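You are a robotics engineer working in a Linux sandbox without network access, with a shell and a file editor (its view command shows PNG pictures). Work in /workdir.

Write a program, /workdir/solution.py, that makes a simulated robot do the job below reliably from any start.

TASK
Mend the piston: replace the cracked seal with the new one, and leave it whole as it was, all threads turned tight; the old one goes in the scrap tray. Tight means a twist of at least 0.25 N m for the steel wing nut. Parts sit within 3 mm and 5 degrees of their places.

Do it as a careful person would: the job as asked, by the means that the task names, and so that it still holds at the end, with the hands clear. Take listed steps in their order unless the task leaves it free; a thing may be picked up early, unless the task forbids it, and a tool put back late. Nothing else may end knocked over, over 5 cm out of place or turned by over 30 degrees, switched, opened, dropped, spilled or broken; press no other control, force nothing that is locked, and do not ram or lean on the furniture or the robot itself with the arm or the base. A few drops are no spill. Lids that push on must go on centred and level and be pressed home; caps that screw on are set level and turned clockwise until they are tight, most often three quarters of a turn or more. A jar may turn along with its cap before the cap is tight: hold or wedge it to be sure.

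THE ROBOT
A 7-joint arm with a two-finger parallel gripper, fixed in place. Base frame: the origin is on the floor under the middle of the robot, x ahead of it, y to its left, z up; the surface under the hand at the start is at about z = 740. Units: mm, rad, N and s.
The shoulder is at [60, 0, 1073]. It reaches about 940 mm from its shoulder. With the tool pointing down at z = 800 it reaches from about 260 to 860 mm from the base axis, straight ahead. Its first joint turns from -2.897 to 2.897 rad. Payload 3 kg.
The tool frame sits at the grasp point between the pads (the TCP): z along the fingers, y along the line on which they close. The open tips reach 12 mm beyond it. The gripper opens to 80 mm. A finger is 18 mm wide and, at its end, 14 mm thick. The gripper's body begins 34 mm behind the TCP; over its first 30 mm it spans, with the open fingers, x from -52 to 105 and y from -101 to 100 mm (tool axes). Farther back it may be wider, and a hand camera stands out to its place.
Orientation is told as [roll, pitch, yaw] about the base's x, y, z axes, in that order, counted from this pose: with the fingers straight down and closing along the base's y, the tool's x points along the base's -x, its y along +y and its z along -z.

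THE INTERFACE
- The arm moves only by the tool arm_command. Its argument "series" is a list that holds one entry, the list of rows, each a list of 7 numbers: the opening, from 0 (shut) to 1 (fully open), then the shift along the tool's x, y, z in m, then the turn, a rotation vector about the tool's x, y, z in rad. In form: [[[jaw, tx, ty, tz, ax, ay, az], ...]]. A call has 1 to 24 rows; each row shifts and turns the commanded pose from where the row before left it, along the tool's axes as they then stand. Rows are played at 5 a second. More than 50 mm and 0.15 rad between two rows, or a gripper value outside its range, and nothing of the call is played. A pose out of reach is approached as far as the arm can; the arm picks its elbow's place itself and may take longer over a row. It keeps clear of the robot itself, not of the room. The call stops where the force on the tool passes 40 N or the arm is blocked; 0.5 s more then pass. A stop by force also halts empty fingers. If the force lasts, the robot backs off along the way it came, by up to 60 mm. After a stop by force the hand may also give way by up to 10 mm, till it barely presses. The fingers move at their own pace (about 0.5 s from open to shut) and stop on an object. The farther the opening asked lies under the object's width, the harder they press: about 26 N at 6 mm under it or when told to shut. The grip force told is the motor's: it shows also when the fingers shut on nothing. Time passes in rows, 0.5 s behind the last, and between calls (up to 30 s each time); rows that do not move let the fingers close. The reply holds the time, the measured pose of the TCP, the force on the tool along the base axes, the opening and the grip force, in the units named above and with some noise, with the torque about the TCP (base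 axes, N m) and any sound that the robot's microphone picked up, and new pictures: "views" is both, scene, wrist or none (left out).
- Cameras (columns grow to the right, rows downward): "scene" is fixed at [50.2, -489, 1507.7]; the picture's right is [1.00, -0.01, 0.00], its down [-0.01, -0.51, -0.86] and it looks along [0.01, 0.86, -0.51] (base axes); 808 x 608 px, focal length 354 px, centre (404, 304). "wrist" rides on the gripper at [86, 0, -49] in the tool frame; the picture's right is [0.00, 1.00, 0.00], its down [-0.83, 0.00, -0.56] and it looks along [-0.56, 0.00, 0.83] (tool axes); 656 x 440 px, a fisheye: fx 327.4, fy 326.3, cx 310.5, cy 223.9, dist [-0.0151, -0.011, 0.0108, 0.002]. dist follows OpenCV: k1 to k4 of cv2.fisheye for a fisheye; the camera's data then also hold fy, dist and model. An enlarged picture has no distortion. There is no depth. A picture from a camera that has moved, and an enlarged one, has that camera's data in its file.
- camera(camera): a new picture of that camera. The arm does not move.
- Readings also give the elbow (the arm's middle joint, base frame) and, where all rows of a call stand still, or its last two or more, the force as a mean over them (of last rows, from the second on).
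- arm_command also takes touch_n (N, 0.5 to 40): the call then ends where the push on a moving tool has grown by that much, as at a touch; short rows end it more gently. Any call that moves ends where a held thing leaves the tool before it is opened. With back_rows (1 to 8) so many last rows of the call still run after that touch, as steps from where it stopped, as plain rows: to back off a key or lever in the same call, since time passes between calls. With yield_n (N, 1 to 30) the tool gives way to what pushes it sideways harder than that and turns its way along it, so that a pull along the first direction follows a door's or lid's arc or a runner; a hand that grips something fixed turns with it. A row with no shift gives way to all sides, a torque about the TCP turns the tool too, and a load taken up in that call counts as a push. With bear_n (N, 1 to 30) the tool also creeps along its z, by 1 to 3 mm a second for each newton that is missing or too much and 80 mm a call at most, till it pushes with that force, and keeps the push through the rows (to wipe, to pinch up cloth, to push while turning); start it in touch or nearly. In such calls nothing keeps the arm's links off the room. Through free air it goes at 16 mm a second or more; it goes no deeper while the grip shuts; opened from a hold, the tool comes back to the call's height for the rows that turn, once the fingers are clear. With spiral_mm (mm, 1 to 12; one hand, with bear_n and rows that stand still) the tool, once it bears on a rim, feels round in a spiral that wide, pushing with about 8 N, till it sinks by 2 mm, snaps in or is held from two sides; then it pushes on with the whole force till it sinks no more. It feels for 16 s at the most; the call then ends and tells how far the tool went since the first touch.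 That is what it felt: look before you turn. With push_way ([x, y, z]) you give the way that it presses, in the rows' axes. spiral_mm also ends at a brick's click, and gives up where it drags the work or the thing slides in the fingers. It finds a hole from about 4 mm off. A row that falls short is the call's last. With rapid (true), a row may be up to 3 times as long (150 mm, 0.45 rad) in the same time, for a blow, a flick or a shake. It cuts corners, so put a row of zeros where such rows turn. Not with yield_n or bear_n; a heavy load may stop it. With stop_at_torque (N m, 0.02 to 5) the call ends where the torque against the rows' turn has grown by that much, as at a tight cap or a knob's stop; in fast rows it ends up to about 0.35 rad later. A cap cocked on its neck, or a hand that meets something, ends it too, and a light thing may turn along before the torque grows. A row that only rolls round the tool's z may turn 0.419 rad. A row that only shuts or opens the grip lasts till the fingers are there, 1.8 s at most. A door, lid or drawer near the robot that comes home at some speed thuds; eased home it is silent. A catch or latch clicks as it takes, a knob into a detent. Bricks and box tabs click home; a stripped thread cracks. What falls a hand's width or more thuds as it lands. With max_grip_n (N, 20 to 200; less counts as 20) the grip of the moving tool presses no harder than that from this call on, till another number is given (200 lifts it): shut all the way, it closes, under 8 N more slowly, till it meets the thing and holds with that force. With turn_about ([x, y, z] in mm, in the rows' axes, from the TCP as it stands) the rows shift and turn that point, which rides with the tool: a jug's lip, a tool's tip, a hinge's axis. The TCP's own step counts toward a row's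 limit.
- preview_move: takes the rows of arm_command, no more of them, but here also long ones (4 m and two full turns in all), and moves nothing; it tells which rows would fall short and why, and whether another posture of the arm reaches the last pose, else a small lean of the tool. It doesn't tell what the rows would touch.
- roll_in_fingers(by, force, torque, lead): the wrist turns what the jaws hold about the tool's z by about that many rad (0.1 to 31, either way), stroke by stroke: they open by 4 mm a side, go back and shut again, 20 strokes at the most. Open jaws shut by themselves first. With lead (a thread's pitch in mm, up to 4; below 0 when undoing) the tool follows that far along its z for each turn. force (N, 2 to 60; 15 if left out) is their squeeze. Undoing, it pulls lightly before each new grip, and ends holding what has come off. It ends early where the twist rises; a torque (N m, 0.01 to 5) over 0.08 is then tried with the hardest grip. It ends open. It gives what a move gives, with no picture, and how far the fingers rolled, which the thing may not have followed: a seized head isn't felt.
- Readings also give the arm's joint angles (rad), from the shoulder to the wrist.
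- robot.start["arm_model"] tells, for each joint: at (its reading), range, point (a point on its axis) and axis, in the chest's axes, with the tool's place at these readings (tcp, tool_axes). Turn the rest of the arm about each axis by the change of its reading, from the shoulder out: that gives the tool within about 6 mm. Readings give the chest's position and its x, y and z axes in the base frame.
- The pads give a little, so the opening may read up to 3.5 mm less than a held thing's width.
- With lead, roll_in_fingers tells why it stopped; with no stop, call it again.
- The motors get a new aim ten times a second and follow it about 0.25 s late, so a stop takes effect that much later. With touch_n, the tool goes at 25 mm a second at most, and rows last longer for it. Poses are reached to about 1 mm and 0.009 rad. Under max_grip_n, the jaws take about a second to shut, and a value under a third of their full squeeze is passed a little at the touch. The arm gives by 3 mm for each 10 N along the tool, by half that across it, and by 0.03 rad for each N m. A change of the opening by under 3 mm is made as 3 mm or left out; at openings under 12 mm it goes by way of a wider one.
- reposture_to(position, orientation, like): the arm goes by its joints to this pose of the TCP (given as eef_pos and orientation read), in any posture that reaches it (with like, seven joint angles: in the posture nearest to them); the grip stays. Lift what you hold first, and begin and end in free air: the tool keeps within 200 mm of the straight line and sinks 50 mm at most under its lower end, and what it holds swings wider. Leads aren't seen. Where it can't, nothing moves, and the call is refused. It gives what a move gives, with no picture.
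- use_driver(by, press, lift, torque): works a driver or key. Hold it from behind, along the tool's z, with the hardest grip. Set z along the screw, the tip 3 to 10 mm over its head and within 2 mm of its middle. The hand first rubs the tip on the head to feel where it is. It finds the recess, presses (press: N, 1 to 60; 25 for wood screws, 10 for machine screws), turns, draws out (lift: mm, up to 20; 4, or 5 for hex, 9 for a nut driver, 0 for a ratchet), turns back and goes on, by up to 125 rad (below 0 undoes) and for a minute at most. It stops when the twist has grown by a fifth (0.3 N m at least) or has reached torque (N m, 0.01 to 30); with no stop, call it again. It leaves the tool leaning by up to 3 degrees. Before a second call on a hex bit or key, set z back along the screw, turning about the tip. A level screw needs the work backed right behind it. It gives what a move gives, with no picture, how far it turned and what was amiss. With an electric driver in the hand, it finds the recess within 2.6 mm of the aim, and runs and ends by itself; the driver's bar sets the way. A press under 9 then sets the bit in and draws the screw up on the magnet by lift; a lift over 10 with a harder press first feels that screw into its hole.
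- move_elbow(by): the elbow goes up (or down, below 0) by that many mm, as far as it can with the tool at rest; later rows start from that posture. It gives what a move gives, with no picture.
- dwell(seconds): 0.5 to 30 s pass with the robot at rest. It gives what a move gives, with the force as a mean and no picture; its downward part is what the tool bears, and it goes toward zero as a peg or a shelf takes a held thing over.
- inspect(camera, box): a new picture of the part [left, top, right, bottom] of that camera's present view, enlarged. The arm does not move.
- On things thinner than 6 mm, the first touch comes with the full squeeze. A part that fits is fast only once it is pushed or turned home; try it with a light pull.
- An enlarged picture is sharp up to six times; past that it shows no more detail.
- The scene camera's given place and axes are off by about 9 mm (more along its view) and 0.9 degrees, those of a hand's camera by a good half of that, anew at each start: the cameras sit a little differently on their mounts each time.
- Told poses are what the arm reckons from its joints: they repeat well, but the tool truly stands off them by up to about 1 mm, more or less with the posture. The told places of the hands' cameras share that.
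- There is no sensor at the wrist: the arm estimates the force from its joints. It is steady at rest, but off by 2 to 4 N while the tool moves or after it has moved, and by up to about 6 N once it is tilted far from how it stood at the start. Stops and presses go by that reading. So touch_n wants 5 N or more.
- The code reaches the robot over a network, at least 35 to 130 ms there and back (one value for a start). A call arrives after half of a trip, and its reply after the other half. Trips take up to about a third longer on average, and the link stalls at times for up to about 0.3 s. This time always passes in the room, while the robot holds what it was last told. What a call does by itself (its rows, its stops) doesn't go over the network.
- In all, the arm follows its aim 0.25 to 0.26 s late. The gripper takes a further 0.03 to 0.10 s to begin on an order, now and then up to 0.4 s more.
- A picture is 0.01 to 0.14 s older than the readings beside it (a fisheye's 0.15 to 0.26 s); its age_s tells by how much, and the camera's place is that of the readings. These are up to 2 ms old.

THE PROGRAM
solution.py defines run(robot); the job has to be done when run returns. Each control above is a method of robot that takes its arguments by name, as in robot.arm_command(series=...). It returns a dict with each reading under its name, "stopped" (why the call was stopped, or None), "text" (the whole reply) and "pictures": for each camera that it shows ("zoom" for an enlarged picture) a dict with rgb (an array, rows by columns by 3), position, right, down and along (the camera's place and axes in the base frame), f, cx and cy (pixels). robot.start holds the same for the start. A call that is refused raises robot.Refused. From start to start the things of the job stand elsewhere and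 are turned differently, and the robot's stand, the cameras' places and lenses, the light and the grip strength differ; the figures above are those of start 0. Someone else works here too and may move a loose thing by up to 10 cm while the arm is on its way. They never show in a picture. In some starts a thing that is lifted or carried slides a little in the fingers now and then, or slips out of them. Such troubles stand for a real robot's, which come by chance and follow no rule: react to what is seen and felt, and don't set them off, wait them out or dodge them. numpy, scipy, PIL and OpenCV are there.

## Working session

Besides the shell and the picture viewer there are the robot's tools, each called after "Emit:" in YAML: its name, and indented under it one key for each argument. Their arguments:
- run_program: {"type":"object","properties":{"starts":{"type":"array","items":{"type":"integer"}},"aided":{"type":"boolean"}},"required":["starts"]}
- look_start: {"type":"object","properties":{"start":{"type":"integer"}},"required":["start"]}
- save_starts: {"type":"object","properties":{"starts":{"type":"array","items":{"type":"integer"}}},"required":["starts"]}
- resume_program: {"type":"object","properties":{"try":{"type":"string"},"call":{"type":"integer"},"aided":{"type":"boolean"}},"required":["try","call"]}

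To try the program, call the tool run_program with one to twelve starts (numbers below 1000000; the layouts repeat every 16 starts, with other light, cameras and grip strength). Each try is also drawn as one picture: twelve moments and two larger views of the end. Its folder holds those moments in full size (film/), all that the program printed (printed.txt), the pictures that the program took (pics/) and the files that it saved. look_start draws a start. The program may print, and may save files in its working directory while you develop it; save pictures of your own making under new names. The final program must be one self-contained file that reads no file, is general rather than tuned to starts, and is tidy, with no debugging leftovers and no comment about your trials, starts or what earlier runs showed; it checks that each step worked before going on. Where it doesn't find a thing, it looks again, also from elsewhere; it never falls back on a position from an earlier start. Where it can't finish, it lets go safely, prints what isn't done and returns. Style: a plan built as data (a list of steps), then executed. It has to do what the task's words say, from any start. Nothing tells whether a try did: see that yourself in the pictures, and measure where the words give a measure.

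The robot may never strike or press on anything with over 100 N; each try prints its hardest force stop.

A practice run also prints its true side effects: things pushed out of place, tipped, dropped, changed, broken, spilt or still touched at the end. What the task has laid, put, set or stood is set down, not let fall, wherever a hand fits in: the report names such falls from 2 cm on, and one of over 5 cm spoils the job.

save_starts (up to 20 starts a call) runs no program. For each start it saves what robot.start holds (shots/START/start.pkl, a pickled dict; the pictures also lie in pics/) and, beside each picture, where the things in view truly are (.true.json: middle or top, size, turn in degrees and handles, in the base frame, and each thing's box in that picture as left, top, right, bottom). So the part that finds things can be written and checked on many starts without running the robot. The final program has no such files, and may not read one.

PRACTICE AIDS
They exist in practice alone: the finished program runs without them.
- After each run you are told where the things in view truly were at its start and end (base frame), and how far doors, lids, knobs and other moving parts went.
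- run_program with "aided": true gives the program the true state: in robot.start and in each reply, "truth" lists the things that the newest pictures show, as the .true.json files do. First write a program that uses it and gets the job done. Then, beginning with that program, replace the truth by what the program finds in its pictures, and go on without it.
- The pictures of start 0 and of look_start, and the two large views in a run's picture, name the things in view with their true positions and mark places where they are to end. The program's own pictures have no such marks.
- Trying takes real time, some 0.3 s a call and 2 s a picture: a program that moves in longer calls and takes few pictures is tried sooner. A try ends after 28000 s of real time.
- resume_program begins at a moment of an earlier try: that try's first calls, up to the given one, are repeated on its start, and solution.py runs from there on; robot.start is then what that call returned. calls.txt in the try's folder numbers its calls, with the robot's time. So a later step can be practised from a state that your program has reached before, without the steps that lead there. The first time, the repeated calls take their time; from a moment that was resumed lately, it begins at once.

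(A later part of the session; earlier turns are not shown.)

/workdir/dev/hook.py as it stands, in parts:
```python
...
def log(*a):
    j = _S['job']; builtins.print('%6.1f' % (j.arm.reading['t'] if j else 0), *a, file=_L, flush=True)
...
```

Emit:
run_program:
  starts: [2,11]
  aided: true

```text
start 2: the program ran to its end; ended at 462 s after 343 calls; force stops 0; side effects: none; picture: runs/011_start2/film.png
truly, at the start (base frame, mm): backing plate middle [693.0, 269.0, 813.0], turned -45.0 degrees; new seal middle [650.0, 134.0, 749.0], turned -143.0 degrees; brass follower middle [693.0, 269.0, 835.0], turned -45.0 degrees; steel wing nut middle [693.0, 269.0, 864.0], turned -45.0 degrees; cracked seal middle [693.0, 269.0, 825.0], turned -45.0 degrees; scrap tray top [523.0, 453.0, 744.0], turned -45.0 degrees; scrap tray middle [523.0, 453.0, 754.0], turned -45.0 degrees
truly, at the end (base frame, mm): backing plate middle [693.0, 269.0, 813.0], turned -45.0 degrees; new seal middle [650.0, 134.0, 749.0], turned -143.0 degrees; steel wing nut middle [464.0, 197.0, 754.0], turned -154.0 degrees; cracked seal middle [528.0, 452.0, 753.0], turned -10.0 degrees; scrap tray top [523.0, 453.0, 744.0], turned -45.0 degrees; scrap tray middle [523.0, 453.0, 754.0], turned -45.0 degrees; leaflet middle [873.0, 534.0, 873.0], turned -34.0 degrees; pump barrel middle [627.0, 817.0, 875.0], turned -65.0 degrees
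Trouble: the cracked seal is not in the tray.
Trouble: the cracked seal is nowhere to be seen.
Trouble: the cracked seal slipped out of the fingers.
Trouble: the cracked seal slipped out of the fingers.
Trouble: the cracked seal slipped out of the fingers.
Trouble: the cracked seal is not in the tray.
Not done: put the cracked seal in the scrap tray; put the new seal on the rod; put the follower back; put the wing nut back; turn the wing nut tight; check the piston; stand clear.

start 11: the program ran to its end; ended at 517 s after 413 calls; force stops 0; side effects: none; picture: runs/011_start11/film.png
truly, at the start (base frame, mm): backing plate middle [680.0, -100.0, 813.0], turned -90.0 degrees; new seal middle [491.0, -164.0, 749.0], turned 74.0 degrees; brass follower middle [680.0, -100.0, 835.0], turned -90.0 degrees; steel wing nut middle [680.0, -100.0, 864.0], turned -90.0 degrees; cracked seal middle [680.0, -100.0, 825.0], turned -90.0 degrees; scrap tray top [690.0, 150.0, 744.0], turned -90.0 degrees
truly, at the end (base frame, mm): backing plate middle [680.0, -100.0, 813.0], turned -90.0 degrees; new seal middle [680.0, -99.0, 825.0], turned 96.0 degrees; brass follower middle [680.0, -100.0, 835.0], turned -62.0 degrees; steel wing nut middle [501.0, 69.0, 754.0], turned 179.0 degrees; cracked seal middle [690.0, 150.0, 753.0], turned -111.0 degrees; scrap tray top [690.0, 150.0, 744.0], turned -90.0 degrees; scrap tray middle [690.0, 150.0, 754.0], turned -90.0 degrees
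Trouble: the new seal slipped out of the fingers.
Trouble: the new seal did not go down the rod.
Trouble: the new seal did not go down the rod.
Trouble: the wing nut is not clear in the fingers.
Trouble: the wing nut is not clear in the fingers.
Trouble: the wing nut is not clear in the fingers.
Trouble: the wing nut is not clear in the fingers.
Trouble: the wing nut is not clear in the fingers.
Trouble: the wing nut is not clear in the fingers.
Trouble: the wing nut did not come down where it should.
Not done: put the wing nut back; turn the wing nut tight; check the piston; stand clear.
```

```bash
cd /workdir; cat > dev/lg.sh <<'E'
#!/bin/bash
# usage: lg.sh run  -> log without plain moves
grep -v "^ *[0-9.]* *#[0-9]* [0-9]*  \[.*o [0-9.]* *$" /workdir/runs/$1/log.txt | cut -c1-${2:-200}
E
chmod +x dev/lg.sh; dev/lg.sh 011_start2 | head -230
```

```text
   0.0 === STEP find_piston
   0.0       TRUE backing plate [693.0, 269.0, 813.0] -45.0 0
   0.0       TRUE new seal [650.0, 134.0, 749.0] -143.0 0
   0.0       TRUE brass follower [693.0, 269.0, 835.0] -45.0 0
   0.0       TRUE steel wing nut [693.0, 269.0, 864.0] -45.0 0
   0.0       TRUE cracked seal [693.0, 269.0, 825.0] -45.0 0
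   0.0       TRUE scrap tray [523.0, 453.0, 754.0] -45.0 0
   0.0   wide 1 [ 417.8  265.2 1105.2]
   0.0   spots green [[677.0, 276.0]]
   3.7   adjust [ 0.44 -0.61 -0.13 -0.    0.   -0.01] [0.99 0.98]
   3.7   align_on_fingers [ 82.86  -3.87 -47.88   1.38  -2.48   7.88]
   3.7   wide 2 [ 503.5  198.3 1029.6]
   3.7   spots green [[591.0, 765.0], [680.0, 269.0]]
   3.7   match 003_piston4 [693.03 268.69 814.65] yaw 135.4 tilt 0.0 share 0.73 moved [12.88 -0.01 -1.35] cpu 1.4
   3.7       TRUE leaflet [873.0, 534.0, 873.0] -34.0 0
   9.9   match 004_piston4 [692.84 268.56 815.93] yaw 135.7 tilt 0.0 share 0.68 moved [-0.19 -0.13  1.28] cpu 1.0
  15.2   match 005_piston4 [693.06 268.22 815.86] yaw 134.9 tilt 0.0 share 0.70 moved [ 0.22 -0.34 -0.07] cpu 0.4
  22.0   match 006_piston4 [693.06 268.38 815.79] yaw 134.9 tilt 0.0 share 0.71 moved [-0.01  0.15 -0.06] cpu 0.4
  27.4   match 007_piston4 [693.21 268.41 815.92] yaw 136.5 tilt 0.0 share 0.80 moved [0.15 0.03 0.12] cpu 0.3
  27.4   adjust [-0.2  -0.29  0.12 -0.    0.   -0.01  0.06 -0.09  0.19  0.    0.   -0.04] [0.65 0.69 0.7  0.78 0.94 0.87]
  27.4   align_on [ 83.21  -2.52 -47.82   4.52  -4.69  18.85] [693.05 268.3  816.05] yaw 134.2 tilt 0.0
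  27.4 === STEP survey
  32.5   wide 8 [ 359.7  308.8 1090.1]
  36.2   wide 9 [ 489.3    0.9 1089.2]
  36.2 === STEP locate new seal
  36.2   wide 10 [ 489.3    0.9 1089.2]
  36.2   spots orange [[648.0, 130.0]]
  36.2   roomiest [648.2  130.47 920.05] [ 0.22  0.   -0.    0.  ] room 30.0
  40.4   match 011_cup [650.27 133.21 740.36] yaw -5.3 tilt 0.0 share 0.86 moved [2.07 2.74 0.31] cpu 0.3
  40.4   has_colour True
  40.4 === STEP locate scrap tray
  40.4   wide 12 [647.4 131.2 919.7]
  40.4   spots red []
  45.0   wide 13 [ 359.4  308.7 1089.4]
  45.0   spots red [[528.0, 452.0]]
  45.0   roomiest [528.04 452.24 920.05] [ 0.77  0.   -0.    0.  ] room 30.0
  45.0       TRUE pump barrel [627.0, 817.0, 875.0] -65.0 0
  48.5   match 014_tray [526.31 452.82 736.34] yaw 134.8 tilt 0.0 share 0.84 moved [-1.73  0.58 -3.72] cpu 0.4
  48.5   has_colour True
  48.5 === STEP set_aside wing nut
  48.5 take_off wing nut
  48.5 unscrew
  53.2   match 015_nut [692.96 268.56 850.16] yaw 135.2 tilt 0.0 share 0.78 moved [-0.09  0.26  0.11] cpu 0.2
  53.2   has_colour True
  57.0 grasp wing nut   
  59.0       #47 8 {'touch_n': 8} [693.7, 268.1, 864.2] [-0.002, -0.005, -0.782] F [-1.0, -0.5, 0.3] Tz 0.0 o 65.9 
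  62.7       TRUE steel wing nut [693.0, 269.0, 865.0] 134.0 0
  71.0   match 016_nut [693.08 268.36 850.58] yaw -45.0 tilt 0.0 share 0.87 moved [ 0.03  0.06 -0.33] cpu 0.2
  71.0   has_colour True
  75.3       TRUE steel wing nut [693.0, 269.0, 866.0] -45.0 0
  80.0   match 017_nut [692.89 268.11 851.31] yaw 134.2 tilt 0.0 share 0.89 moved [-0.15 -0.19 -0.03] cpu 0.3
  80.0   has_colour True
  84.3       TRUE steel wing nut [693.0, 269.0, 866.0] 135.0 0
  89.0   match 018_nut [692.98 268.35 852.27] yaw -45.7 tilt 0.0 share 0.90 moved [-0.06  0.05  0.22] cpu 0.2
  89.0   has_colour True
  93.3       TRUE steel wing nut [693.0, 269.0, 867.0] -45.0 0
  97.9   match 019_nut [692.85 268.32 852.93] yaw 134.7 tilt 0.0 share 0.89 moved [-0.2   0.02 -0.09] cpu 0.2
  97.9   has_colour True
 102.2       TRUE steel wing nut [693.0, 269.0, 868.0] 135.0 0
 104.5       TRUE steel wing nut [693.0, 269.0, 868.0] 136.0 0
 106.9   match 020_nut [692.89 268.43 853.6 ] yaw -44.9 tilt 0.0 share 0.86 moved [-0.16  0.13 -0.07] cpu 0.3
 106.9   has_colour True
 111.5       TRUE steel wing nut [693.0, 269.0, 869.0] -44.0 0
 116.3   match 021_nut [693.01 268.41 854.32] yaw 135.2 tilt 0.0 share 0.87 moved [-0.03  0.11 -0.04] cpu 0.3
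 116.3   has_colour True
 120.5       TRUE steel wing nut [693.0, 269.0, 869.0] 136.0 0
 125.3   match 022_nut [693.06 268.38 855.21] yaw -44.1 tilt 0.0 share 0.89 moved [0.01 0.08 0.14] cpu 0.3
 125.3   has_colour True
 129.7       TRUE steel wing nut [693.0, 269.0, 870.0] -43.0 0
 134.1   match 023_nut [692.85 268.27 855.89] yaw 136.2 tilt 0.0 share 0.93 moved [-0.2  -0.03 -0.07] cpu 0.3
 134.1   has_colour True
 138.4       TRUE steel wing nut [693.0, 269.0, 871.0] 137.0 0
 142.9   match 024_nut [692.94 268.49 856.63] yaw -43.5 tilt 0.0 share 0.88 moved [-0.1   0.19 -0.02] cpu 0.2
 142.9   has_colour True
 147.0       TRUE steel wing nut [693.0, 269.0, 872.0] -43.0 0
 151.4   match 025_nut [692.71 268.22 857.37] yaw 136.7 tilt 0.0 share 0.88 moved [-0.33 -0.08 -0.  ] cpu 0.2
 151.4   has_colour True
 155.5       TRUE steel wing nut [693.0, 269.0, 872.0] 138.0 0
 157.7       TRUE steel wing nut [693.0, 269.0, 872.0] 137.0 0
 157.7       #110 4 {'touch_n': 8} [692.6, 269.2, 872.2] [-0.002, 0.002, 2.386] F [-2.3, 2.1, -2.0] Tz 0.03 o 21.3 ['stopped in row 4: the force on the tool changed by as much as was asked; the comman
 162.5   match 026_nut [692.92 268.38 858.03] yaw -43.3 tilt 0.0 share 0.90 moved [-0.12  0.08 -0.09] cpu 0.2
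 162.5   has_colour True
 166.9       TRUE steel wing nut [693.0, 269.0, 873.0] -42.0 0
 169.1       TRUE steel wing nut [693.0, 268.0, 877.0] -43.0 0
 169.1       #118 4 {'touch_n': 8} [692.6, 268.6, 876.3] [-0.004, 0.003, 2.386] F [-1.0, 2.5, -3.1] Tz -0.03 o 21.3 
 170.6       TRUE steel wing nut [694.0, 267.0, 885.0] -43.0 0
 170.6       #119 2 {'touch_n': 15} [693.3, 267.7, 884.8] [-0.005, 0.005, 2.384] F [1.3, 0.3, -1.3] Tz -0.15 o 21.3 
 171.6       TRUE steel wing nut [693.0, 268.0, 920.0] -43.0 0
 172.7   free_spot [464.   196.   740.05]
 172.7       TRUE steel wing nut [463.0, 197.0, 939.0] -154.0 0
 177.3   wide 27 [464.1 196.8 939.3]
 177.3   match 028_nut [463.19 196.45 925.22] yaw 25.8 tilt 0.4 share 0.86 moved [-0.82 -0.2  -0.08] cpu 0.2
 177.3   check_grip [ 0.97  0.15 14.08] axis [  -4.95   -0.51 -999.99]
 177.3 set_down 
 177.3   roomiest [464.87 196.27 754.14] [ 0.45  0.   -0.    0.  ] room 30.0
 177.3       TRUE steel wing nut [465.0, 197.0, 794.0] -154.0 0
 179.9       TRUE steel wing nut [464.0, 196.0, 794.0] -154.0 0
 181.0   match 029_nut [464.38 196.36 779.33] yaw 25.8 tilt 0.1 share 0.86 moved [-0.27 -0.03 -0.18] cpu 0.2
 181.0   check_grip [ 0.99  0.23 14.07] axis [  -4.88   -2.64 -999.98]
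 181.0       TRUE steel wing nut [465.0, 197.0, 764.0] -154.0 0
 182.9       TRUE steel wing nut [465.0, 197.0, 754.0] -154.0 0
 182.9       #129 6 {'touch_n': 6.0} [465.6, 196.9, 753.9] [-0.004, -0.004, 0.447] F [-0.9, 0.0, 1.7] Tz -0.09 o 21.3 ['stopped in row 5: the force on the tool changed by as much as was asked; the com
 184.6       TRUE steel wing nut [464.0, 197.0, 754.0] -154.0 0
 188.1   match 030_nut [464.37 197.07 740.25] yaw 25.8 tilt 0.0 share 0.73 moved [0.37 1.07 0.2 ] cpu 0.4
 188.1   has_colour True
 188.1 === STEP set_aside follower
 188.1 take_off follower
 195.2   match 031_piston3 [693.17 268.54 815.71] yaw 134.2 tilt 0.0 share 0.75 moved [ 0.13  0.24 -0.35] cpu 0.3
 195.2 grasp follower   
 197.8       #142 9 {'touch_n': 8} [693.7, 269.2, 848.2] [-0.003, -0.002, 0.4] F [-0.5, 0.9, 0.8] Tz 0.0 o 46.2 
 200.3       TRUE cracked seal [693.0, 269.0, 826.0] -45.0 0
 201.5       TRUE brass follower [692.0, 269.0, 884.0] -45.0 0
 201.5       TRUE cracked seal [693.0, 269.0, 825.0] -45.0 0
 201.5       #144 13 {'touch_n': 15} [693.3, 269.4, 897.5] [-0.002, 0.0, 0.4] F [0.2, 1.7, -2.8] Tz -0.09 o 22.0 
 204.8       TRUE brass follower [692.0, 269.0, 905.0] -45.0 0
 205.7   free_spot [708.   -32.   740.05]
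 205.7       TRUE brass follower [706.0, -31.0, 923.0] -71.0 0
 209.7   wide 32 [707.5 -31.3 938.8]
 209.7   match 033_follower [706.86 -31.18 907.63] yaw 108.1 tilt 0.2 share 0.89 moved [ 0.06  0.71 -2.68] cpu 0.3
 209.7   check_grip [ 0.77  0.15 31.17] axis [  -4.18    2.06 -999.99]
 209.7 set_down 
 209.7   roomiest [708.63 -32.25 771.23] [-0.05  0.   -0.    0.  ] room 30.0
 209.7       TRUE brass follower [708.0, -31.0, 794.0] -71.0 0
 213.5   match 034_follower [708.25 -31.56 778.54] yaw 108.1 tilt 0.2 share 0.88 moved [-0.21 -0.2  -0.19] cpu 0.3
 213.5   check_grip [ 0.79  0.15 31.16] axis [  -4.42    1.82 -999.99]
 213.5       TRUE brass follower [708.0, -31.0, 764.0] -71.0 0
 215.4       TRUE brass follower [708.0, -31.0, 755.0] -71.0 0
 215.4       #154 6 {'touch_n': 6.0} [709.2, -31.9, 771.0] [0.004, -0.007, -0.051] F [-1.2, 0.6, 0.1] Tz -0.11 o 22.0 ['stopped in row 6: the force on the tool changed by as much as was asked; the com
 220.7   match 035_follower [708.64 -31.6  739.58] yaw -2.1 tilt 0.0 share 0.95 moved [ 0.64  0.4  -0.47] cpu 0.3
 220.7   has_colour True
 220.7 === STEP scrap cracked seal
 220.7 take_off cracked seal
 228.1   match 036_piston2 [692.8  268.87 815.93] yaw 134.2 tilt 0.0 share 0.58 moved [-0.37  0.33  0.23] cpu 0.3
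 228.1 grasp cracked seal   
 230.7       #167 8 {'touch_n': 8} [693.4, 269.1, 835.0] [-0.002, 0.003, 0.397] F [-2.1, -0.4, 0.5] Tz -0.05 o 78.3 
 233.2       TRUE cracked seal [693.0, 270.0, 826.0] -45.0 0
 234.8       TRUE cracked seal [693.0, 270.0, 880.0] -45.0 0
 234.8       #169 14 {'touch_n': 15} [692.7, 269.4, 889.4] [-0.002, 0.005, 0.397] F [0.0, 0.6, -1.5] Tz -0.08 o 55.7 
 238.2       TRUE cracked seal [692.0, 270.0, 911.0] -45.0 0
 240.4   match 037_cup [692.43 269.36 901.39] yaw 135.1 tilt 0.5 share 0.78 moved [-0.07  0.39  0.16] cpu 0.3
 240.4   check_grip [ 0.17  0.11 18.71] axis [   2.35    7.16 -999.97]
 240.4   roomiest [526.31 452.82 920.05] [ 0.77  0.   -0.    0.  ] room 30.0
 240.4       TRUE cracked seal [526.0, 453.0, 911.0] -24.0 0
 244.6   match 038_tray [526.8  452.93 736.69] yaw 134.4 tilt 0.0 share 0.78 moved [ 0.5   0.11 -3.37] cpu 0.4
 244.6   has_colour True
 244.6 set_down 
 244.6   roomiest [527.07 452.75 759.4 ] [ 0.25  0.01  0.   -0.  ] room 9.6
 244.6       TRUE cracked seal [527.0, 453.0, 911.0] -53.0 0
 246.7       TRUE cracked seal [527.0, 454.0, 790.0] -67.0 0
 248.3       TRUE cracked seal [527.0, 453.0, 790.0] -67.0 0
 249.4   match 039_cup [527.02 453.05 780.38] yaw 126.4 tilt 0.2 share 0.77 moved [-0.36 -0.52 -0.91] cpu 0.3
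 249.4   check_grip [ 0.32  0.06 19.22] axis [   2.38    7.71 -999.97]
 249.4       TRUE cracked seal [527.0, 453.0, 761.0] -67.0 0
 251.1       TRUE cracked seal [528.0, 454.0, 753.0] -67.0 0
 251.1       #181 6 {'touch_n': 6.0} [528.0, 453.4, 763.3] [0.006, 0.0, 0.244] F [-1.7, 0.3, 0.2] Tz -0.22 o 55.5 ['stopped in row 5: the force on the tool changed by as much as was asked; the command
 255.5 in_tray cracked seal
 255.5   roomiest [526.8  452.93 920.05] [ 0.77  0.   -0.    0.  ] room 30.0
 259.7   match 040_tray [521.91 450.35 740.78] yaw 134.4 tilt 0.0 share 0.76 moved [-4.9  -2.58  0.72] cpu 0.4
 259.7   has_colour True
 259.7   match 041_cup [530.09 454.1  740.57] yaw -3.3 tilt 0.0 share 0.34 moved [ 8.18  3.76 -4.2 ] cpu 0.3
 259.7 PRINT Trouble: the cracked seal is not in the tray.
 259.7 recover 
 259.7 pick_up cracked seal
 259.7   roomiest [527.65 453.5  920.05] [ 0.77  0.   -0.    0.  ] room 30.0
 262.9   match 042_cup [530.12 454.16 739.77] yaw -2.7 tilt 0.0 share 0.47 moved [ 2.47  0.67 -0.29] cpu 0.3
 262.9   wide 43 [528.  453.9 920. ]
 262.9   spots dull []
 266.9   wide 44 [ 358.6  309.9 1090.5]
 266.9   spots dull [[462.0, 197.0], [658.0, 270.0]]
 266.9   roomiest [657.78 269.7  920.05] [ 0.42  0.   -0.    0.  ] room 30.0
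 271.0   match 045_cup [680.78 269.35 739.72] yaw 9.0 tilt 0.0 share 0.15 moved [23.   -0.35 -0.33] cpu 0.3
 271.0   roomiest [462.46 197.33 920.05] [ 0.46  0.   -0.    0.  ] room 30.0
 274.4   match 046_cup [463.15 208.97 740.12] yaw -0.2 tilt 0.0 share 0.06 moved [ 0.7  11.64  0.07] cpu 0.3
 277.9   wide 47 [ 489.4    2.5 1090.6]
 277.9   spots dull [[471.0, 197.0], [652.0, 288.0], [722.0, 232.0]]
 277.9   roomiest [651.67 288.48 920.05] [ 0.45  0.   -0.    0.  ] room 30.0
 282.0   match 048_cup [665.86 285.09 743.94] yaw 2.6 tilt 0.0 share 0.13 moved [14.19 -3.39  3.88] cpu 0.3
 282.0   roomiest [721.77 231.83 920.05] [ 0.34  0.   -0.    0.  ] room 30.0
 285.7   match 049_cup [728.26 227.07 738.99] yaw 7.2 tilt 0.0 share 0.11 moved [ 6.49 -4.76 -1.07] cpu 0.3
 285.7   roomiest [470.77 196.51 920.05] [ 0.45  0.   -0.    0.  ] room 30.0
 290.0   match 050_cup [464.96 210.13 735.56] yaw -0.2 tilt 0.0 share 0.08 moved [-5.81 13.62 -4.49] cpu 0.4
 294.3   wide 51 [ 647.4  121.7 1090.9]
 294.3   spots dull [[724.0, 233.0]]
 294.3   roomiest [723.81 232.88 920.05] [ 0.34  0.   -0.    0.  ] room 30.0
 298.1   match 052_cup [710.39 243.93 738.66] yaw -0.6 tilt 0.0 share 0.12 moved [-13.42  11.06  -1.39] cpu 0.3
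 302.6   wide 53 [ 555.   340.6 1090.8]
 302.6   spots dull [[420.0, 932.0], [656.0, 300.0]]
 302.6   roomiest [656.23 300.1  920.05] [ 0.47  0.   -0.    0.  ] room 30.0
 306.5   match 054_cup [666.87 286.3  742.52] yaw 4.6 tilt 0.0 share 0.11 moved [ 10.65 -13.8    2.47] cpu 0.4
 311.9   wide 55 [ 167.   387.5 1091. ]
 311.9   spots dull [[638.0, 296.0]]
 311.9   roomiest [638.44 296.29 920.05] [ 0.47  0.   -0.    0.  ] room 30.0
 316.8   match 056_cup [656.84 296.94 735.44] yaw -0.2 tilt 0.0 share 0.08 moved [18.4   0.65 -4.61] cpu 0.4
 323.1   wide 57 [ 410.5 -189.5 1092. ]
 323.1   spots dull [[716.0, 219.0], [993.0, -364.0]]
 323.1   roomiest [716.34 219.09 920.05] [ 0.32  0.   -0.    0.  ] room 30.0
 329.0   match 058_cup [726.87 226.91 740.97] yaw 0.2 tilt 0.0 share 0.14 moved [10.53  7.82  0.92] cpu 0.4
 329.0 PRINT Trouble: the cracked seal is nowhere to be seen.
 329.0 recover 
 329.0 pick_up cracked seal
 329.0   roomiest [527.65 453.5  920.05] [ 0.77  0.   -0.    0.  ] room 30.0
 333.5   match 059_cup [527.64 452.86 744.19] yaw 2.9 tilt 0.0 share 0.86 moved [-0.01 -0.64  4.14] cpu 0.4
 333.5   has_colour True
 333.5   roomiest [527.64 452.86 763.19] [ 1.29  0.   -0.    0.  ] room 4.1
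 333.5   roomiest [527.64 452.86 763.19] [ 0.25  0.   -0.    0.  ] room 6.8
 333.5   roomiest [527.21 425.66 763.19] [-0.02  0.   -0.    0.  ] room 11.0
 341.1   match 060_cup [527.87 453.19 744.12] yaw 3.1 tilt 0.0 share 0.79 moved [ 0.23  0.33 -0.07] cpu 0.4
 341.1   has_colour True
 341.1 grasp cracked seal   
 343.8       #248 9 {'touch_n': 8} [527.4, 426.5, 762.9] [-0.002, 0.002, -0.012] F [-1.2, 0.8, 0.6] Tz -0.09 o 16.0 
 346.2       TRUE cracked seal [527.0, 453.0, 754.0] -65.0 1
 347.5       TRUE cracked seal [527.0, 453.0, 911.0] -65.0 1
 349.5   free_spot [316.   424.   740.05]
 349.5       TRUE cracked seal [294.0, 438.0, 931.0] -6.0 1
 352.9   wide 61 [316.1 424.7 940.2]
 352.9   match 062_cup [293.7  437.83 921.5 ] yaw 63.1 tilt 0.6 share 0.78 moved [ 0.31 -0.83  0.03] cpu 0.3
 352.9   check_grip [ 0.36 26.03 18.6 ] axis [  -3.7   -11.17 -999.93]
 352.9 set_down 
 352.9   roomiest [340.89 417.11 758.95] [ 1.29  0.   -0.01  0.  ] room 30.0
 352.9       TRUE cracked seal [316.0, 424.0, 911.0] 9.0 0
 354.8       TRUE cracked seal [315.0, 424.0, 790.0] 9.0 0
 357.5   match 063_cup [315.03 424.12 780.19] yaw 80.3 tilt 0.3 share 0.83 moved [ 0.17 -0.16  0.23] cpu 0.3
 357.5   check_grip [ 0.32 26.04 18.62] axis [  -2.88  -10.49 -999.94]
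 357.5       TRUE cracked seal [315.0, 424.0, 759.0] 9.0 0
 359.2       TRUE cracked seal [316.0, 425.0, 750.0] 9.0 0
 359.2       #260 6 {'touch_n': 6.0} [340.7, 417.8, 759.0] [-0.007, 0.0, 1.288] F [-0.3, -0.7, 0.7] Tz -0.04 o 4.6 ['stopped in row 6: the force on the tool changed by as much as was asked; the comman
 361.0       TRUE cracked seal [316.0, 425.0, 749.0] 9.0 0
 364.7   match 064_cup [316.11 424.76 739.95] yaw -1.6 tilt 0.0 share 0.78 moved [ 0.11  0.76 -0.11] cpu 0.4
 364.7   has_colour True
 364.7 pick_up cracked seal
```

```bash
cd /workdir; dev/lg.sh 011_start2 | tail -n +231 | grep -v TRUE | head -60; dev/lg.sh 011_start11 | sed -n '/STEP fit new seal/,$p' | head -150
```

```text
 364.7   roomiest [316.11 424.76 920.05] [ 1.03  0.   -0.    0.  ] room 25.7
 369.1   match 065_cup [316.1  424.22 740.47] yaw 3.5 tilt 0.0 share 0.84 moved [-0.01 -0.55  0.41] cpu 0.4
 369.1   has_colour True
 369.1   roomiest [316.1  424.22 759.47] [ 1.03  0.   -0.    0.  ] room 25.3
 373.8   match 066_cup [315.82 424.56 739.89] yaw 1.6 tilt 0.0 share 0.76 moved [-0.27  0.34 -0.58] cpu 0.3
 373.8   has_colour True
 373.8 grasp cracked seal   
 376.3       #275 9 {'touch_n': 8} [316.0, 425.0, 758.0] [0.0, 0.002, 1.026] F [-0.7, 0.5, 0.8] Tz -0.11 o 78.8 
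 380.0       #277 7  [315.2, 424.7, 878.4] [0.004, 0.002, 1.026] F [0.4, -0.7, -2.3] Tz -0.07 o 45.4 ['stopped in row 6: the held thing left the tool; the commanded pose is now the measured one']
 381.6 PRINT Trouble: the cracked seal slipped out of the fingers.
 381.6 recover 
 383.9 pick_up cracked seal
 383.9   roomiest [315.2  424.7  920.05] [ 1.03  0.   -0.    0.  ] room 25.2
 385.1   match 067_cup [292.12 432.77 738.81] yaw 0.8 tilt 0.0 share 0.27 moved [-23.08   8.07  -1.24] cpu 0.3
 385.1   wide 68 [315.2 424.5 919.8]
 385.1   spots dull [[288.0, 431.0], [632.0, 299.0]]
 385.1   roomiest [288.21 431.49 920.05] [ 1.08  0.   -0.    0.  ] room 18.4
 387.9   match 069_cup [286.26 431.93 740.32] yaw 3.4 tilt 0.0 share 0.84 moved [-1.95  0.44  0.26] cpu 0.3
 387.9   has_colour True
 387.9   roomiest [286.26 431.93 759.32] [ 0.56 -0.08  0.13  0.  ] room 30.0
 393.7   match 070_cup [286.22 432.08 740.04] yaw 8.4 tilt 0.0 share 0.79 moved [-0.04  0.15 -0.28] cpu 0.3
 393.7   has_colour True
 393.7 grasp cracked seal   
 396.4       #293 8 {'touch_n': 8} [286.6, 432.9, 759.7] [0.007, 0.147, 0.567] F [-1.0, 1.4, 0.9] Tz 0.03 o 78.7 
 399.9       #295 7  [286.7, 432.3, 835.9] [0.009, 0.145, 0.569] F [1.8, 0.4, -0.8] Tz -0.04 o 0.0 ['stopped in row 4: the held thing left the tool; the commanded pose is now the measured one']
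 401.2 PRINT Trouble: the cracked seal slipped out of the fingers.
 401.2 recover 
 403.7 pick_up cracked seal
 403.7   roomiest [286.7  432.3  920.05] [ 1.09  0.   -0.    0.  ] room 18.5
 406.5   match 071_cup [287.24 431.84 740.41] yaw -18.0 tilt 0.0 share 0.78 moved [ 0.54 -0.46  0.35] cpu 0.4
 406.5   has_colour True
 406.5   roomiest [287.24 431.84 759.41] [ 0.56 -0.08  0.13  0.  ] room 30.0
 412.9   match 072_cup [287.19 432.13 740.2 ] yaw -20.5 tilt 0.0 share 0.81 moved [-0.05  0.29 -0.21] cpu 0.3
 412.9   has_colour True
 412.9 grasp cracked seal   
 415.5       #308 9 {'touch_n': 8} [287.7, 432.9, 758.6] [0.0, 0.152, 0.564] F [0.5, 2.1, 1.1] Tz 0.02 o 78.5 
 419.2       #310 7  [287.0, 432.2, 870.4] [0.003, 0.143, 0.562] F [-0.6, 2.7, -1.4] Tz 0.05 o 0.0 ['stopped in row 5: the held thing left the tool; the commanded pose is now the measured one']
 420.7 PRINT Trouble: the cracked seal slipped out of the fingers.
 420.7 recover 
 422.9 pick_up cracked seal
 422.9   roomiest [287.   432.2  920.05] [ 1.09  0.   -0.    0.  ] room 18.5
 425.7   match 073_cup [290.17 425.64 740.23] yaw -15.7 tilt 0.0 share 0.78 moved [ 3.17 -6.56  0.18] cpu 0.3
 425.7   has_colour True
 425.7   roomiest [290.17 425.64 759.23] [ 0.55 -0.08  0.13  0.  ] room 27.6
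 431.9   match 074_cup [290.12 426.3  740.07] yaw -11.9 tilt 0.0 share 0.81 moved [-0.06  0.66 -0.16] cpu 0.3
 431.9   has_colour True
 431.9 grasp cracked seal   
 434.8       #323 8 {'touch_n': 8} [290.7, 425.9, 759.3] [-0.005, 0.145, 0.55] F [-0.1, 2.7, 0.8] Tz 0.01 o 78.5 
 441.5   match 075_cup [289.8  425.76 901.1 ] yaw -12.1 tilt 0.3 share 0.78 moved [ 0.42 -0.22  0.43] cpu 0.3
 441.5   check_grip [-2.22  0.24 18.67] axis [ 139.9    -5.43 -990.15]
 441.5   roomiest [521.91 450.35 920.05] [ 0.77  0.   -0.    0.  ] room 30.0
 445.6   match 076_tray [526.87 453.35 736.65] yaw 134.6 tilt 0.0 share 0.86 moved [ 4.97  3.   -3.4 ] cpu 0.4
 445.6   has_colour True
 445.6 set_down 
 445.6   roomiest [527.31 453.32 759.45] [ 0.25 -0.04  0.13  0.  ] room 8.9
 450.7   match 077_cup [527.62 452.82 782.28] yaw -29.6 tilt 0.5 share 0.82 moved [-0.08 -0.18  0.28] cpu 0.3
 450.7   check_grip [-2.25  0.25 18.69] axis [ 140.59   -5.44 -990.05]
 452.4       #336 6 {'touch_n': 6.0} [527.6, 452.9, 762.9] [-0.009, 0.134, 0.244] F [1.7, 1.2, 0.6] Tz 0.07 o 56.0 ['stopped in row 6: the force on the tool changed by as much as was asked; the comman
 456.7 in_tray cracked seal
 456.7   roomiest [526.87 453.35 920.05] [ 0.77  0.   -0.    0.  ] room 30.0
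 259.3 === STEP fit new seal
 259.3 pick_up new seal
 259.3   roomiest [ 491.02 -164.42  920.09] [-0.36  0.   -0.    0.  ] room 30.0
 264.2   match 041_cup [ 491.31 -164.22  740.48] yaw -4.9 tilt 0.0 share 0.86 moved [0.29 0.21 0.39] cpu 0.3
 264.2   has_colour True
 264.2   roomiest [ 491.31 -164.22  759.48] [-0.36  0.   -0.    0.  ] room 30.0
 268.7   match 042_cup [ 491.31 -164.46  740.29] yaw -8.9 tilt 0.0 share 0.79 moved [-0.01 -0.24 -0.2 ] cpu 0.3
 268.7   has_colour True
 268.7 grasp new seal   
 273.5       #199 8 {'touch_n': 8} [491.1, -164.8, 759.5] [-0.005, 0.002, -0.361] F [0.6, -0.1, 1.4] Tz -0.12 o 78.1 
 275.7       TRUE new seal [491.0, -165.0, 750.0] 74.0 0
 277.0       TRUE new seal [492.0, -165.0, 911.0] 74.0 0
 279.1       TRUE new seal [492.0, -164.0, 911.0] 74.0 0
 280.3   match 043_cup [ 491.53 -164.77  900.99] yaw -8.9 tilt 0.2 share 0.71 moved [ 0.02 -0.41 -0.1 ] cpu 0.3
 280.3   check_grip [-0.22 -0.02 19.31] axis [  -0.67   -5.24 -999.99]
 280.3   roomiest [679.64 -99.95 924.04] [ 0.1  -0.01 -0.    0.  ] room 30.0
 280.3       TRUE new seal [612.0, -129.0, 749.0] 115.0 0
 280.3       #204 7  [668.6, -105.3, 924.0] [-0.005, 0.0, 0.073] F [-0.1, -0.4, 0.5] Tz -0.13 o 0.0 ['heard: thud', 'stopped in row 7: the held thing left the tool; the commanded pose is now the measu
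 283.0 PRINT Trouble: the new seal slipped out of the fingers.
 283.0 recover 
 284.1 pick_up new seal
 284.1   roomiest [ 668.6  -105.3   920.09] [-0.17  0.   -0.    0.  ] room 30.0
 286.3   match 044_cup [ 672.68 -100.73  739.22] yaw -0.1 tilt 0.0 share 0.15 moved [ 4.08  4.57 -0.87] cpu 0.3
 286.3   wide 45 [ 668.2 -104.9  920.1]
 286.3   spots orange [[612.0, -130.0]]
 286.3   roomiest [ 611.93 -129.69  920.09] [-0.23  0.   -0.    0.  ] room 30.0
 289.3   match 046_cup [ 611.67 -128.68  740.26] yaw -4.0 tilt 0.0 share 0.84 moved [-0.26  1.01  0.17] cpu 0.3
 289.3   has_colour True
 289.3   roomiest [ 611.67 -128.68  759.26] [ 0.29  0.1  -0.34  0.  ] room 12.7
 295.8   match 047_cup [ 611.52 -128.72  740.36] yaw -7.1 tilt 0.0 share 0.82 moved [-0.15 -0.04  0.1 ] cpu 0.3
 295.8   has_colour True
 295.8 grasp new seal   
 298.4       #220 9 {'touch_n': 8} [611.9, -129.0, 759.2] [0.0, -0.358, 0.293] F [-0.9, -0.5, 0.3] Tz -0.06 o 77.9 
 300.8       TRUE new seal [612.0, -129.0, 750.0] 115.0 0
 302.4       TRUE new seal [611.0, -129.0, 910.0] 115.0 0
 305.6   match 048_cup [ 614.16 -128.74  900.66] yaw -7.1 tilt 0.4 share 0.62 moved [ 3.28 -0.81 -0.09] cpu 0.3
 305.6   check_grip [ 4.45 -0.77 18.68] axis [-351.39   -4.43 -936.22]
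 305.6   roomiest [677.65 -98.82 923.78] [-0.16 -0.06 -0.35  0.  ] room 30.0
 305.6       TRUE new seal [678.0, -99.0, 915.0] 89.0 0
 308.9   match 049_piston1 [ 680.24 -100.24  815.7 ] yaw 90.1 tilt 0.0 share 0.82 moved [ 0.35 -0.19 -0.53] cpu 0.3
 308.9       TRUE new seal [678.0, -99.0, 890.0] 89.0 0
 310.2       TRUE new seal [678.0, -99.0, 880.0] 89.0 0
 311.4       TRUE new seal [677.0, -99.0, 890.0] 89.0 0
 312.3       TRUE new seal [677.0, -99.0, 880.0] 89.0 0
 313.5       TRUE new seal [677.0, -99.0, 890.0] 89.0 1
 314.3       TRUE new seal [677.0, -99.0, 880.0] 89.0 1
 315.6       TRUE new seal [678.0, -99.0, 890.0] 89.0 0
 316.4       TRUE new seal [678.0, -99.0, 880.0] 89.0 0
 318.8   match 050_cup [ 680.65 -100.    870.41] yaw -33.1 tilt 0.2 share 0.66 moved [0.04 0.14 0.05] cpu 0.3
 318.8   check_grip [ 4.3  -0.7  18.79] axis [-350.16   -5.67 -936.67]
 318.8       TRUE new seal [677.0, -99.0, 890.0] 89.0 1
 320.1       TRUE new seal [677.0, -99.0, 880.0] 89.0 1
 322.5   match 051_cup [677.28 -99.37 871.  ] yaw -33.0 tilt 0.5 share 0.68 moved [-2.94  0.97  0.41] cpu 0.3
 322.5   check_grip [ 6.94 -0.1  17.37] axis [-352.66   -1.57 -935.75]
 322.5       TRUE new seal [680.0, -100.0, 889.0] 89.0 0
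 323.8       TRUE new seal [680.0, -100.0, 879.0] 89.0 0
 325.1       TRUE new seal [680.0, -100.0, 889.0] 89.0 0
 325.9       TRUE new seal [680.0, -101.0, 880.0] 89.0 0
 327.2       TRUE new seal [681.0, -99.0, 889.0] 89.0 0
 328.0       TRUE new seal [680.0, -100.0, 879.0] 89.0 0
 329.2       TRUE new seal [680.0, -101.0, 890.0] 89.0 0
 330.1       TRUE new seal [680.0, -100.0, 880.0] 89.0 0
 332.6   match 052_cup [ 680.21 -100.72  870.52] yaw -33.1 tilt 0.2 share 0.68 moved [-0.11  0.01  0.22] cpu 0.3
 332.6   check_grip [ 7.04 -0.11 17.31] axis [-352.87   -1.58 -935.67]
 332.6       TRUE new seal [680.0, -99.0, 890.0] 89.0 0
 333.9       TRUE new seal [680.0, -100.0, 879.0] 89.0 0
 335.1       TRUE new seal [680.0, -100.0, 890.0] 89.0 0
 336.1       TRUE new seal [680.0, -100.0, 880.0] 89.0 0
 338.4   match 053_cup [ 682.91 -101.42  870.16] yaw -33.1 tilt 0.3 share 0.69 moved [ 2.77 -1.1  -0.26] cpu 0.2
 338.4   check_grip [ 4.45 -0.77 18.68] axis [-350.72   -5.27 -936.47]
 338.4       TRUE new seal [679.0, -99.0, 837.0] 89.0 1
 338.4       #258 20 {'touch_n': 6.0} [679.7, -99.4, 846.1] [-0.005, -0.372, -0.161] F [3.0, -2.9, -1.7] Tz -0.28 o 55.6 ['stopped in row 17: the force on the tool changed by as much as was asked; the
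 342.9 PRINT Trouble: the new seal did not go down the rod.
 342.9 recover 
 342.9       TRUE new seal [678.0, -99.0, 911.0] 90.0 4
 344.1       TRUE new seal [678.0, -98.0, 911.0] 90.0 4
 345.3   match 054_cup [676.51 -98.19 902.27] yaw -34.2 tilt 1.7 share 0.50 moved [-3.21  1.68  1.13] cpu 0.3
 345.3   match 055_cup [681.8  -99.65 900.85] yaw -33.2 tilt 4.2 share 0.61 moved [-8.13  1.88 -4.96] cpu 0.9
 345.3   check_grip [ 3.16 -0.6  19.37] axis [-282.49  -13.75 -959.17]
 345.3   roomiest [677.96 -98.99 923.67] [-0.16 -0.06 -0.28  0.  ] room 30.0
 345.3       TRUE new seal [678.0, -99.0, 914.0] 90.0 0
 347.7       TRUE new seal [678.0, -99.0, 915.0] 90.0 0
 348.8   match 056_piston1 [ 680.43 -100.2   815.69] yaw 90.1 tilt 0.0 share 0.83 moved [ 0.19  0.03 -0.01] cpu 0.3
 348.8       TRUE new seal [678.0, -99.0, 891.0] 90.0 0
 350.1       TRUE new seal [678.0, -98.0, 881.0] 90.0 0
 352.4   match 057_cup [677.73 -98.78 871.55] yaw -33.2 tilt 0.1 share 0.70 moved [-2.72  1.08  0.61] cpu 0.2
 352.4   check_grip [ 5.72  0.02 17.97] axis [-287.34   -8.55 -957.79]
 352.4       TRUE new seal [681.0, -100.0, 889.0] 90.0 0
 353.8       TRUE new seal [680.0, -101.0, 879.0] 90.0 0
 355.1       TRUE new seal [680.0, -99.0, 889.0] 90.0 0
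 355.9       TRUE new seal [681.0, -99.0, 879.0] 90.0 0
 357.1       TRUE new seal [680.0, -100.0, 890.0] 90.0 0
 358.0       TRUE new seal [680.0, -100.0, 879.0] 90.0 0
 359.2       TRUE new seal [680.0, -100.0, 890.0] 90.0 0
 360.1       TRUE new seal [680.0, -100.0, 879.0] 90.0 0
 361.3       TRUE new seal [680.0, -100.0, 880.0] 90.0 0
 362.4   match 058_cup [ 680.59 -100.3   870.05] yaw -33.3 tilt 0.1 share 0.70 moved [-0.04  0.08  0.2 ] cpu 0.3
 362.4   check_grip [ 5.76 -0.   17.96] axis [-287.83   -8.51 -957.64]
 362.4       TRUE new seal [682.0, -100.0, 873.0] 96.0 3
 362.4       #280 20 {'touch_n': 6.0} [680.7, -100.0, 882.4] [-0.005, -0.295, -0.161] F [-1.7, -0.1, 2.6] Tz -0.07 o 54.5 ['stopped in row 5: the force on the tool changed by as much as was asked; the
 364.4 PRINT Trouble: the new seal did not go down the rod.
 364.4 recover 
 364.4       TRUE new seal [681.0, -101.0, 910.0] 96.0 3
 366.6   match 059_cup [ 681.76 -101.07  899.94] yaw -33.3 tilt 2.3 share 0.49 moved [ 1.96  0.07 -0.7 ] cpu 0.2
 366.6   match 060_cup [ 683.87 -102.28  899.36] yaw -34.3 tilt 2.3 share 0.62 moved [-6.49  0.58 -4.42] cpu 0.9
 366.6   check_grip [ 2.14 -0.79 19.99] axis [-328.75    1.36 -944.41]
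 366.6   roomiest [676.06 -98.72 923.77] [-0.16 -0.05 -0.33  0.  ] room 30.0
 366.6       TRUE new seal [677.0, -99.0, 913.0] 96.0 0
 370.2   match 061_piston1 [ 680.29 -100.3   815.68] yaw 90.1 tilt 0.0 share 0.82 moved [-0.14 -0.1  -0.01] cpu 0.2
 370.2       TRUE new seal [677.0, -99.0, 890.0] 96.0 0
 371.5       TRUE new seal [677.0, -99.0, 880.0] 96.0 0
 372.7       TRUE new seal [677.0, -98.0, 890.0] 96.0 0
 373.5       TRUE new seal [677.0, -99.0, 880.0] 96.0 0
 374.8       TRUE new seal [677.0, -99.0, 889.0] 96.0 0
 375.6       TRUE new seal [677.0, -98.0, 880.0] 96.0 0
 376.9       TRUE new seal [677.0, -100.0, 890.0] 96.0 0
 377.8       TRUE new seal [677.0, -99.0, 880.0] 96.0 0
 380.2   match 062_cup [ 679.94 -100.59  870.23] yaw -33.7 tilt 0.4 share 0.70 moved [-0.48  0.23  0.08] cpu 0.2
 380.2   check_grip [ 2.47 -0.84 19.79] axis [-329.61    1.21 -944.12]
 380.2       TRUE new seal [677.0, -99.0, 890.0] 96.0 0
 381.4       TRUE new seal [677.0, -99.0, 880.0] 96.0 0
 383.8   match 063_cup [678.26 -98.98 870.9 ] yaw -34.2 tilt 0.4 share 0.65 moved [-2.12  1.31  0.2 ] cpu 0.2
 383.8   check_grip [ 4.31  0.05 18.82] axis [-330.44    4.89 -943.81]
 383.8       TRUE new seal [679.0, -100.0, 890.0] 96.0 0
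 385.1       TRUE new seal [679.0, -100.0, 879.0] 96.0 1
 386.5       TRUE new seal [680.0, -101.0, 890.0] 96.0 0
 387.3       TRUE new seal [680.0, -101.0, 879.0] 96.0 0
 388.6       TRUE new seal [679.0, -100.0, 890.0] 96.0 0
 389.4       TRUE new seal [679.0, -100.0, 880.0] 96.0 0
 390.7       TRUE new seal [679.0, -100.0, 889.0] 96.0 1
 391.5       TRUE new seal [679.0, -100.0, 880.0] 96.0 1
 392.7       TRUE new seal [680.0, -100.0, 880.0] 96.0 1
 393.9   match 064_cup [ 679.18 -100.28  870.53] yaw -34.0 tilt 0.6 share 0.69 moved [-1.15 -0.13  0.53] cpu 0.3
 393.9   check_grip [ 5.4  -0.18 18.21] axis [-333.09    4.81 -942.88]
 393.9       TRUE new seal [681.0, -100.0, 890.0] 96.0 0
 395.2       TRUE new seal [681.0, -100.0, 880.0] 96.0 0
 396.4       TRUE new seal [680.0, -100.0, 889.0] 96.0 0
 397.3       TRUE new seal [680.0, -99.0, 880.0] 96.0 0
 398.5       TRUE new seal [680.0, -101.0, 890.0] 96.0 0
 399.5       TRUE new seal [680.0, -100.0, 880.0] 96.0 0
 400.9       TRUE new seal [681.0, -100.0, 890.0] 97.0 0
 401.8       TRUE new seal [681.0, -100.0, 880.0] 97.0 0
 403.0       TRUE new seal [681.0, -100.0, 880.0] 96.0 0
 404.2   match 065_cup [ 680.4  -100.11  870.51] yaw -33.4 tilt 0.2 share 0.70 moved [0.   0.14 0.17] cpu 0.3
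 404.2   check_grip [ 5.38 -0.21 18.24] axis [-333.65    5.36 -942.68]
 404.2       TRUE new seal [680.0, -99.0, 826.0] 96.0 0
 404.2       #322 20 {'touch_n': 6.0} [679.3, -99.3, 835.3] [0.004, -0.34, -0.162] F [-0.3, 0.2, 1.1] Tz 0.0 o 54.5 ['stopped in row 20: the force on the tool changed by as much as was asked; the comm
 409.4       TRUE new seal [680.0, -99.0, 825.0] 96.0 0
 410.5 confirm_seat new seal
 413.1   match 066_cup [680.49 -99.52 816.11] yaw 88.1 tilt 0.0 share 0.82 moved [0.21 0.78 0.43] cpu 0.3
```

```bash
cd /workdir; dev/lg.sh 011_start11 | sed -n '/STEP fit follower/,$p' | grep -v "TRUE" | head -70; cat > dev/mm.py <<'E'
import sys,glob,cv2,numpy as np
run=sys.argv[1]; ims=[]
for n in sys.argv[2:]:
    f=glob.glob(f'/workdir/runs/{run}/[mw]{int(n):03d}*.jpg')[0]; im=cv2.imread(f)
    ims.append(cv2.resize(im,(600,600),interpolation=cv2.INTER_AREA) if '/m' in f else im)
cols=3 if ims[0].shape[0]==600 else 1
ims+=[np.zeros_like(ims[0])]*(-len(ims)%cols)
cv2.imwrite('/tmp/v.png',np.vstack([np.hstack(ims[i:i+cols]) for i in range(0,len(ims),cols)]))
E
ls runs/011_start11/m0[78]*.jpg
```

```text
 413.1 === STEP fit follower
 413.1 pick_up follower
 413.1   roomiest [500.51  61.29 920.09] [ 0.14  0.   -0.    0.  ] room 30.0
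 417.7   match 067_follower [500.72  61.52 738.88] yaw 0.2 tilt 0.0 share 0.91 moved [ 0.21  0.23 -1.2 ] cpu 0.3
 417.7   has_colour True
 417.7   roomiest [500.72  61.52 767.88] [ 0.14  0.   -0.    0.  ] room 30.0
 422.2   match 068_follower [500.61  61.49 739.53] yaw 1.6 tilt 0.0 share 0.96 moved [-0.11 -0.03  0.65] cpu 0.3
 422.2   has_colour True
 422.2 grasp follower   
 424.9       #337 9 {'touch_n': 8} [500.2, 61.9, 768.8] [0.002, -0.002, 0.138] F [0.0, -0.3, 0.4] Tz -0.06 o 45.5 
 431.9   match 069_follower [500.13  61.   891.9 ] yaw 1.7 tilt 0.2 share 0.89 moved [-0.05  0.31 -0.13] cpu 0.3
 431.9   check_grip [ 0.13 -0.05 28.8 ] axis [  -5.56   -0.03 -999.98]
 431.9   roomiest [ 680.25 -100.25  932.98] [ 0.1   0.   -0.01  0.  ] room 30.0
 436.0   match 070_piston2 [680.06 -99.57 816.11] yaw 90.1 tilt 0.0 share 0.57 moved [-0.23  0.73  0.43] cpu 0.4
 443.9   match 071_follower [679.96 -99.59 869.52] yaw -2.0 tilt 0.1 share 0.92 moved [-0.12 -0.15  0.03] cpu 0.3
 443.9   check_grip [ 0.25 -0.09 29.18] axis [  -6.95    1.32 -999.98]
 443.9       #353 18 {'touch_n': 6.0} [680.9, -99.8, 848.9] [0.0, -0.007, 0.098] F [-1.0, -0.4, 1.3] Tz 0.11 o 22.0 ['stopped in row 18: the force on the tool changed by as much as was asked; the comm
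 450.1 confirm_seat follower
 452.7   match 072_follower [680.48 -99.42 820.02] yaw 86.9 tilt 0.0 share 0.91 moved [ 0.43  0.15 -0.09] cpu 0.3
 452.7   has_colour True
 452.7 === STEP fit wing nut
 452.7 pick_up wing nut
 452.7   roomiest [ 593.49 -324.14  920.09] [-0.55  0.   -0.    0.  ] room 30.0
 457.2   match 073_nut [ 593.9  -324.03  739.29] yaw 148.5 tilt 0.0 share 0.71 moved [ 0.41  0.11 -0.8 ] cpu 0.7
 457.2   has_colour True
 457.2   roomiest [ 593.9  -324.03  753.29] [-0.55  0.   -0.    0.  ] room 30.0
 462.2   match 074_nut [ 593.72 -323.91  739.69] yaw 148.4 tilt 0.0 share 0.81 moved [-0.19  0.11  0.4 ] cpu 0.3
 462.2   has_colour True
 462.2 grasp wing nut   
 464.8       #368 8 {'touch_n': 8} [593.7, -323.8, 754.6] [0.002, -0.002, -0.549] F [1.6, -1.4, 1.3] Tz 0.09 o 43.0 
 471.5   match 075_nut [ 593.5  -323.28  907.35] yaw 149.0 tilt 1.0 share 0.82 moved [-0.47  0.31  0.16] cpu 0.3
 471.5   check_grip [ 0.44 -0.19 13.95] axis [  -5.49   12.2  -999.91]
 471.5   roomiest [680.23 -99.89 918.56] [-1.12  0.   -0.01  0.  ] room 17.3
 476.4   match 076_piston3 [680.5  -99.76 816.11] yaw 90.1 tilt 0.0 share 0.64 moved [ 0.44 -0.19  0.01] cpu 0.4
 482.4   match 077_nut [680.28 -98.7  871.11] yaw 116.1 tilt 2.7 share 0.43 moved [-0.38  0.94 -0.14] cpu 0.3
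 482.4   match 078_nut [ 681.03 -100.67  869.9 ] yaw 115.3 tilt 2.6 share 0.40 moved [-3.05  6.15 -3.56] cpu 0.6
 482.4 PRINT Trouble: the wing nut is not clear in the fingers.
 482.4 recover 
 485.8   match 079_nut [680.81 -99.94 905.49] yaw 115.9 tilt 3.0 share 0.46 moved [ 0.37 -0.59 -0.95] cpu 0.2
 485.8   match 080_nut [ 679.67 -103.28  906.52] yaw 116.3 tilt 27.7 share 0.44 moved [-4.19  3.25 -2.15] cpu 0.5
 485.8 PRINT Trouble: the wing nut is not clear in the fingers.
 485.8 recover 
 485.8   match 081_nut [680.79 -99.92 905.52] yaw 115.9 tilt 2.9 share 0.45 moved [ 0.22 -0.18 -0.83] cpu 0.2
 485.8   match 082_nut [ 679.74 -103.4   906.48] yaw 116.5 tilt 27.9 share 0.43 moved [-4.24  3.51 -2.09] cpu 0.5
 485.8 PRINT Trouble: the wing nut is not clear in the fingers.
 485.8 recover 
 485.8   match 083_nut [680.5  -99.46 905.78] yaw 115.9 tilt 2.9 share 0.45 moved [-0.07  0.28 -0.57] cpu 0.2
 485.8   match 084_nut [ 681.28 -101.35  904.7 ] yaw 115.9 tilt 2.3 share 0.44 moved [-2.7   5.56 -3.87] cpu 0.6
 485.8 PRINT Trouble: the wing nut is not clear in the fingers.
 485.8 recover 
 485.8   match 085_nut [680.32 -99.23 905.93] yaw 116.0 tilt 2.9 share 0.46 moved [-0.24  0.51 -0.42] cpu 0.3
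 485.8   match 086_nut [679.95 -99.32 905.46] yaw 116.1 tilt 4.5 share 0.43 moved [-4.03  7.6  -3.11] cpu 0.6
 485.8 PRINT Trouble: the wing nut is not clear in the fingers.
 485.8 recover 
 485.8   match 087_nut [680.35 -99.26 905.91] yaw 115.9 tilt 2.9 share 0.45 moved [-0.21  0.49 -0.43] cpu 0.2
 485.8   match 088_nut [ 679.73 -103.35  906.48] yaw 116.4 tilt 28.0 share 0.43 moved [-4.25  3.56 -2.09] cpu 0.5
 485.8 PRINT Trouble: the wing nut is not clear in the fingers.
 485.8 === STEP g 
 485.8 recover 
 485.8 === STEP let_go
 485.8   free_spot [500.    60.   740.09]
 485.8 set_down 
 485.8   roomiest [500.35  60.07 754.04] [ 0.14  0.01 -0.    0.  ] room 30.0
 497.2   match 089_nut [499.96  60.13 779.42] yaw -172.9 tilt 3.4 share 0.51 moved [-0.41  0.17 -0.72] cpu 0.3
 497.2   match 090_nut [499.56  56.8  788.73] yaw -174.0 tilt 24.2 share 0.52 moved [-8.68 -4.18  6.34] cpu 0.6
 497.2   check_grip [ 1.42 -3.3   5.12] axis [-416.16   -4.41 -909.28]
 500.2       #402 6 {'touch_n': 6.0} [498.9, 63.0, 755.5] [-0.003, -0.428, 0.136] F [-0.6, 0.1, 1.0] Tz -0.02 o 19.8 ['stopped in row 2: the force on the tool changed by as much as was asked; the comm
 501.3 PRINT Trouble: the wing nut did not come down where it should.
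 501.3 recover 
 504.2   free_spot [500.    60.   740.09]
runs/011_start11/m070_piston2.jpg
runs/011_start11/m071_follower.jpg
runs/011_start11/m072_follower.jpg
runs/011_start11/m073_nut.jpg
runs/011_start11/m074_nut.jpg
runs/011_start11/m075_nut.jpg
runs/011_start11/m076_piston3.jpg
runs/011_start11/m077_nut.jpg
runs/011_start11/m078_nut.jpg
runs/011_start11/m079_nut.jpg
runs/011_start11/m080_nut.jpg
runs/011_start11/m081_nut.jpg
runs/011_start11/m082_nut.jpg
runs/011_start11/m083_nut.jpg
runs/011_start11/m084_nut.jpg
runs/011_start11/m085_nut.jpg
runs/011_start11/m086_nut.jpg
runs/011_start11/m087_nut.jpg
runs/011_start11/m088_nut.jpg
runs/011_start11/m089_nut.jpg
```

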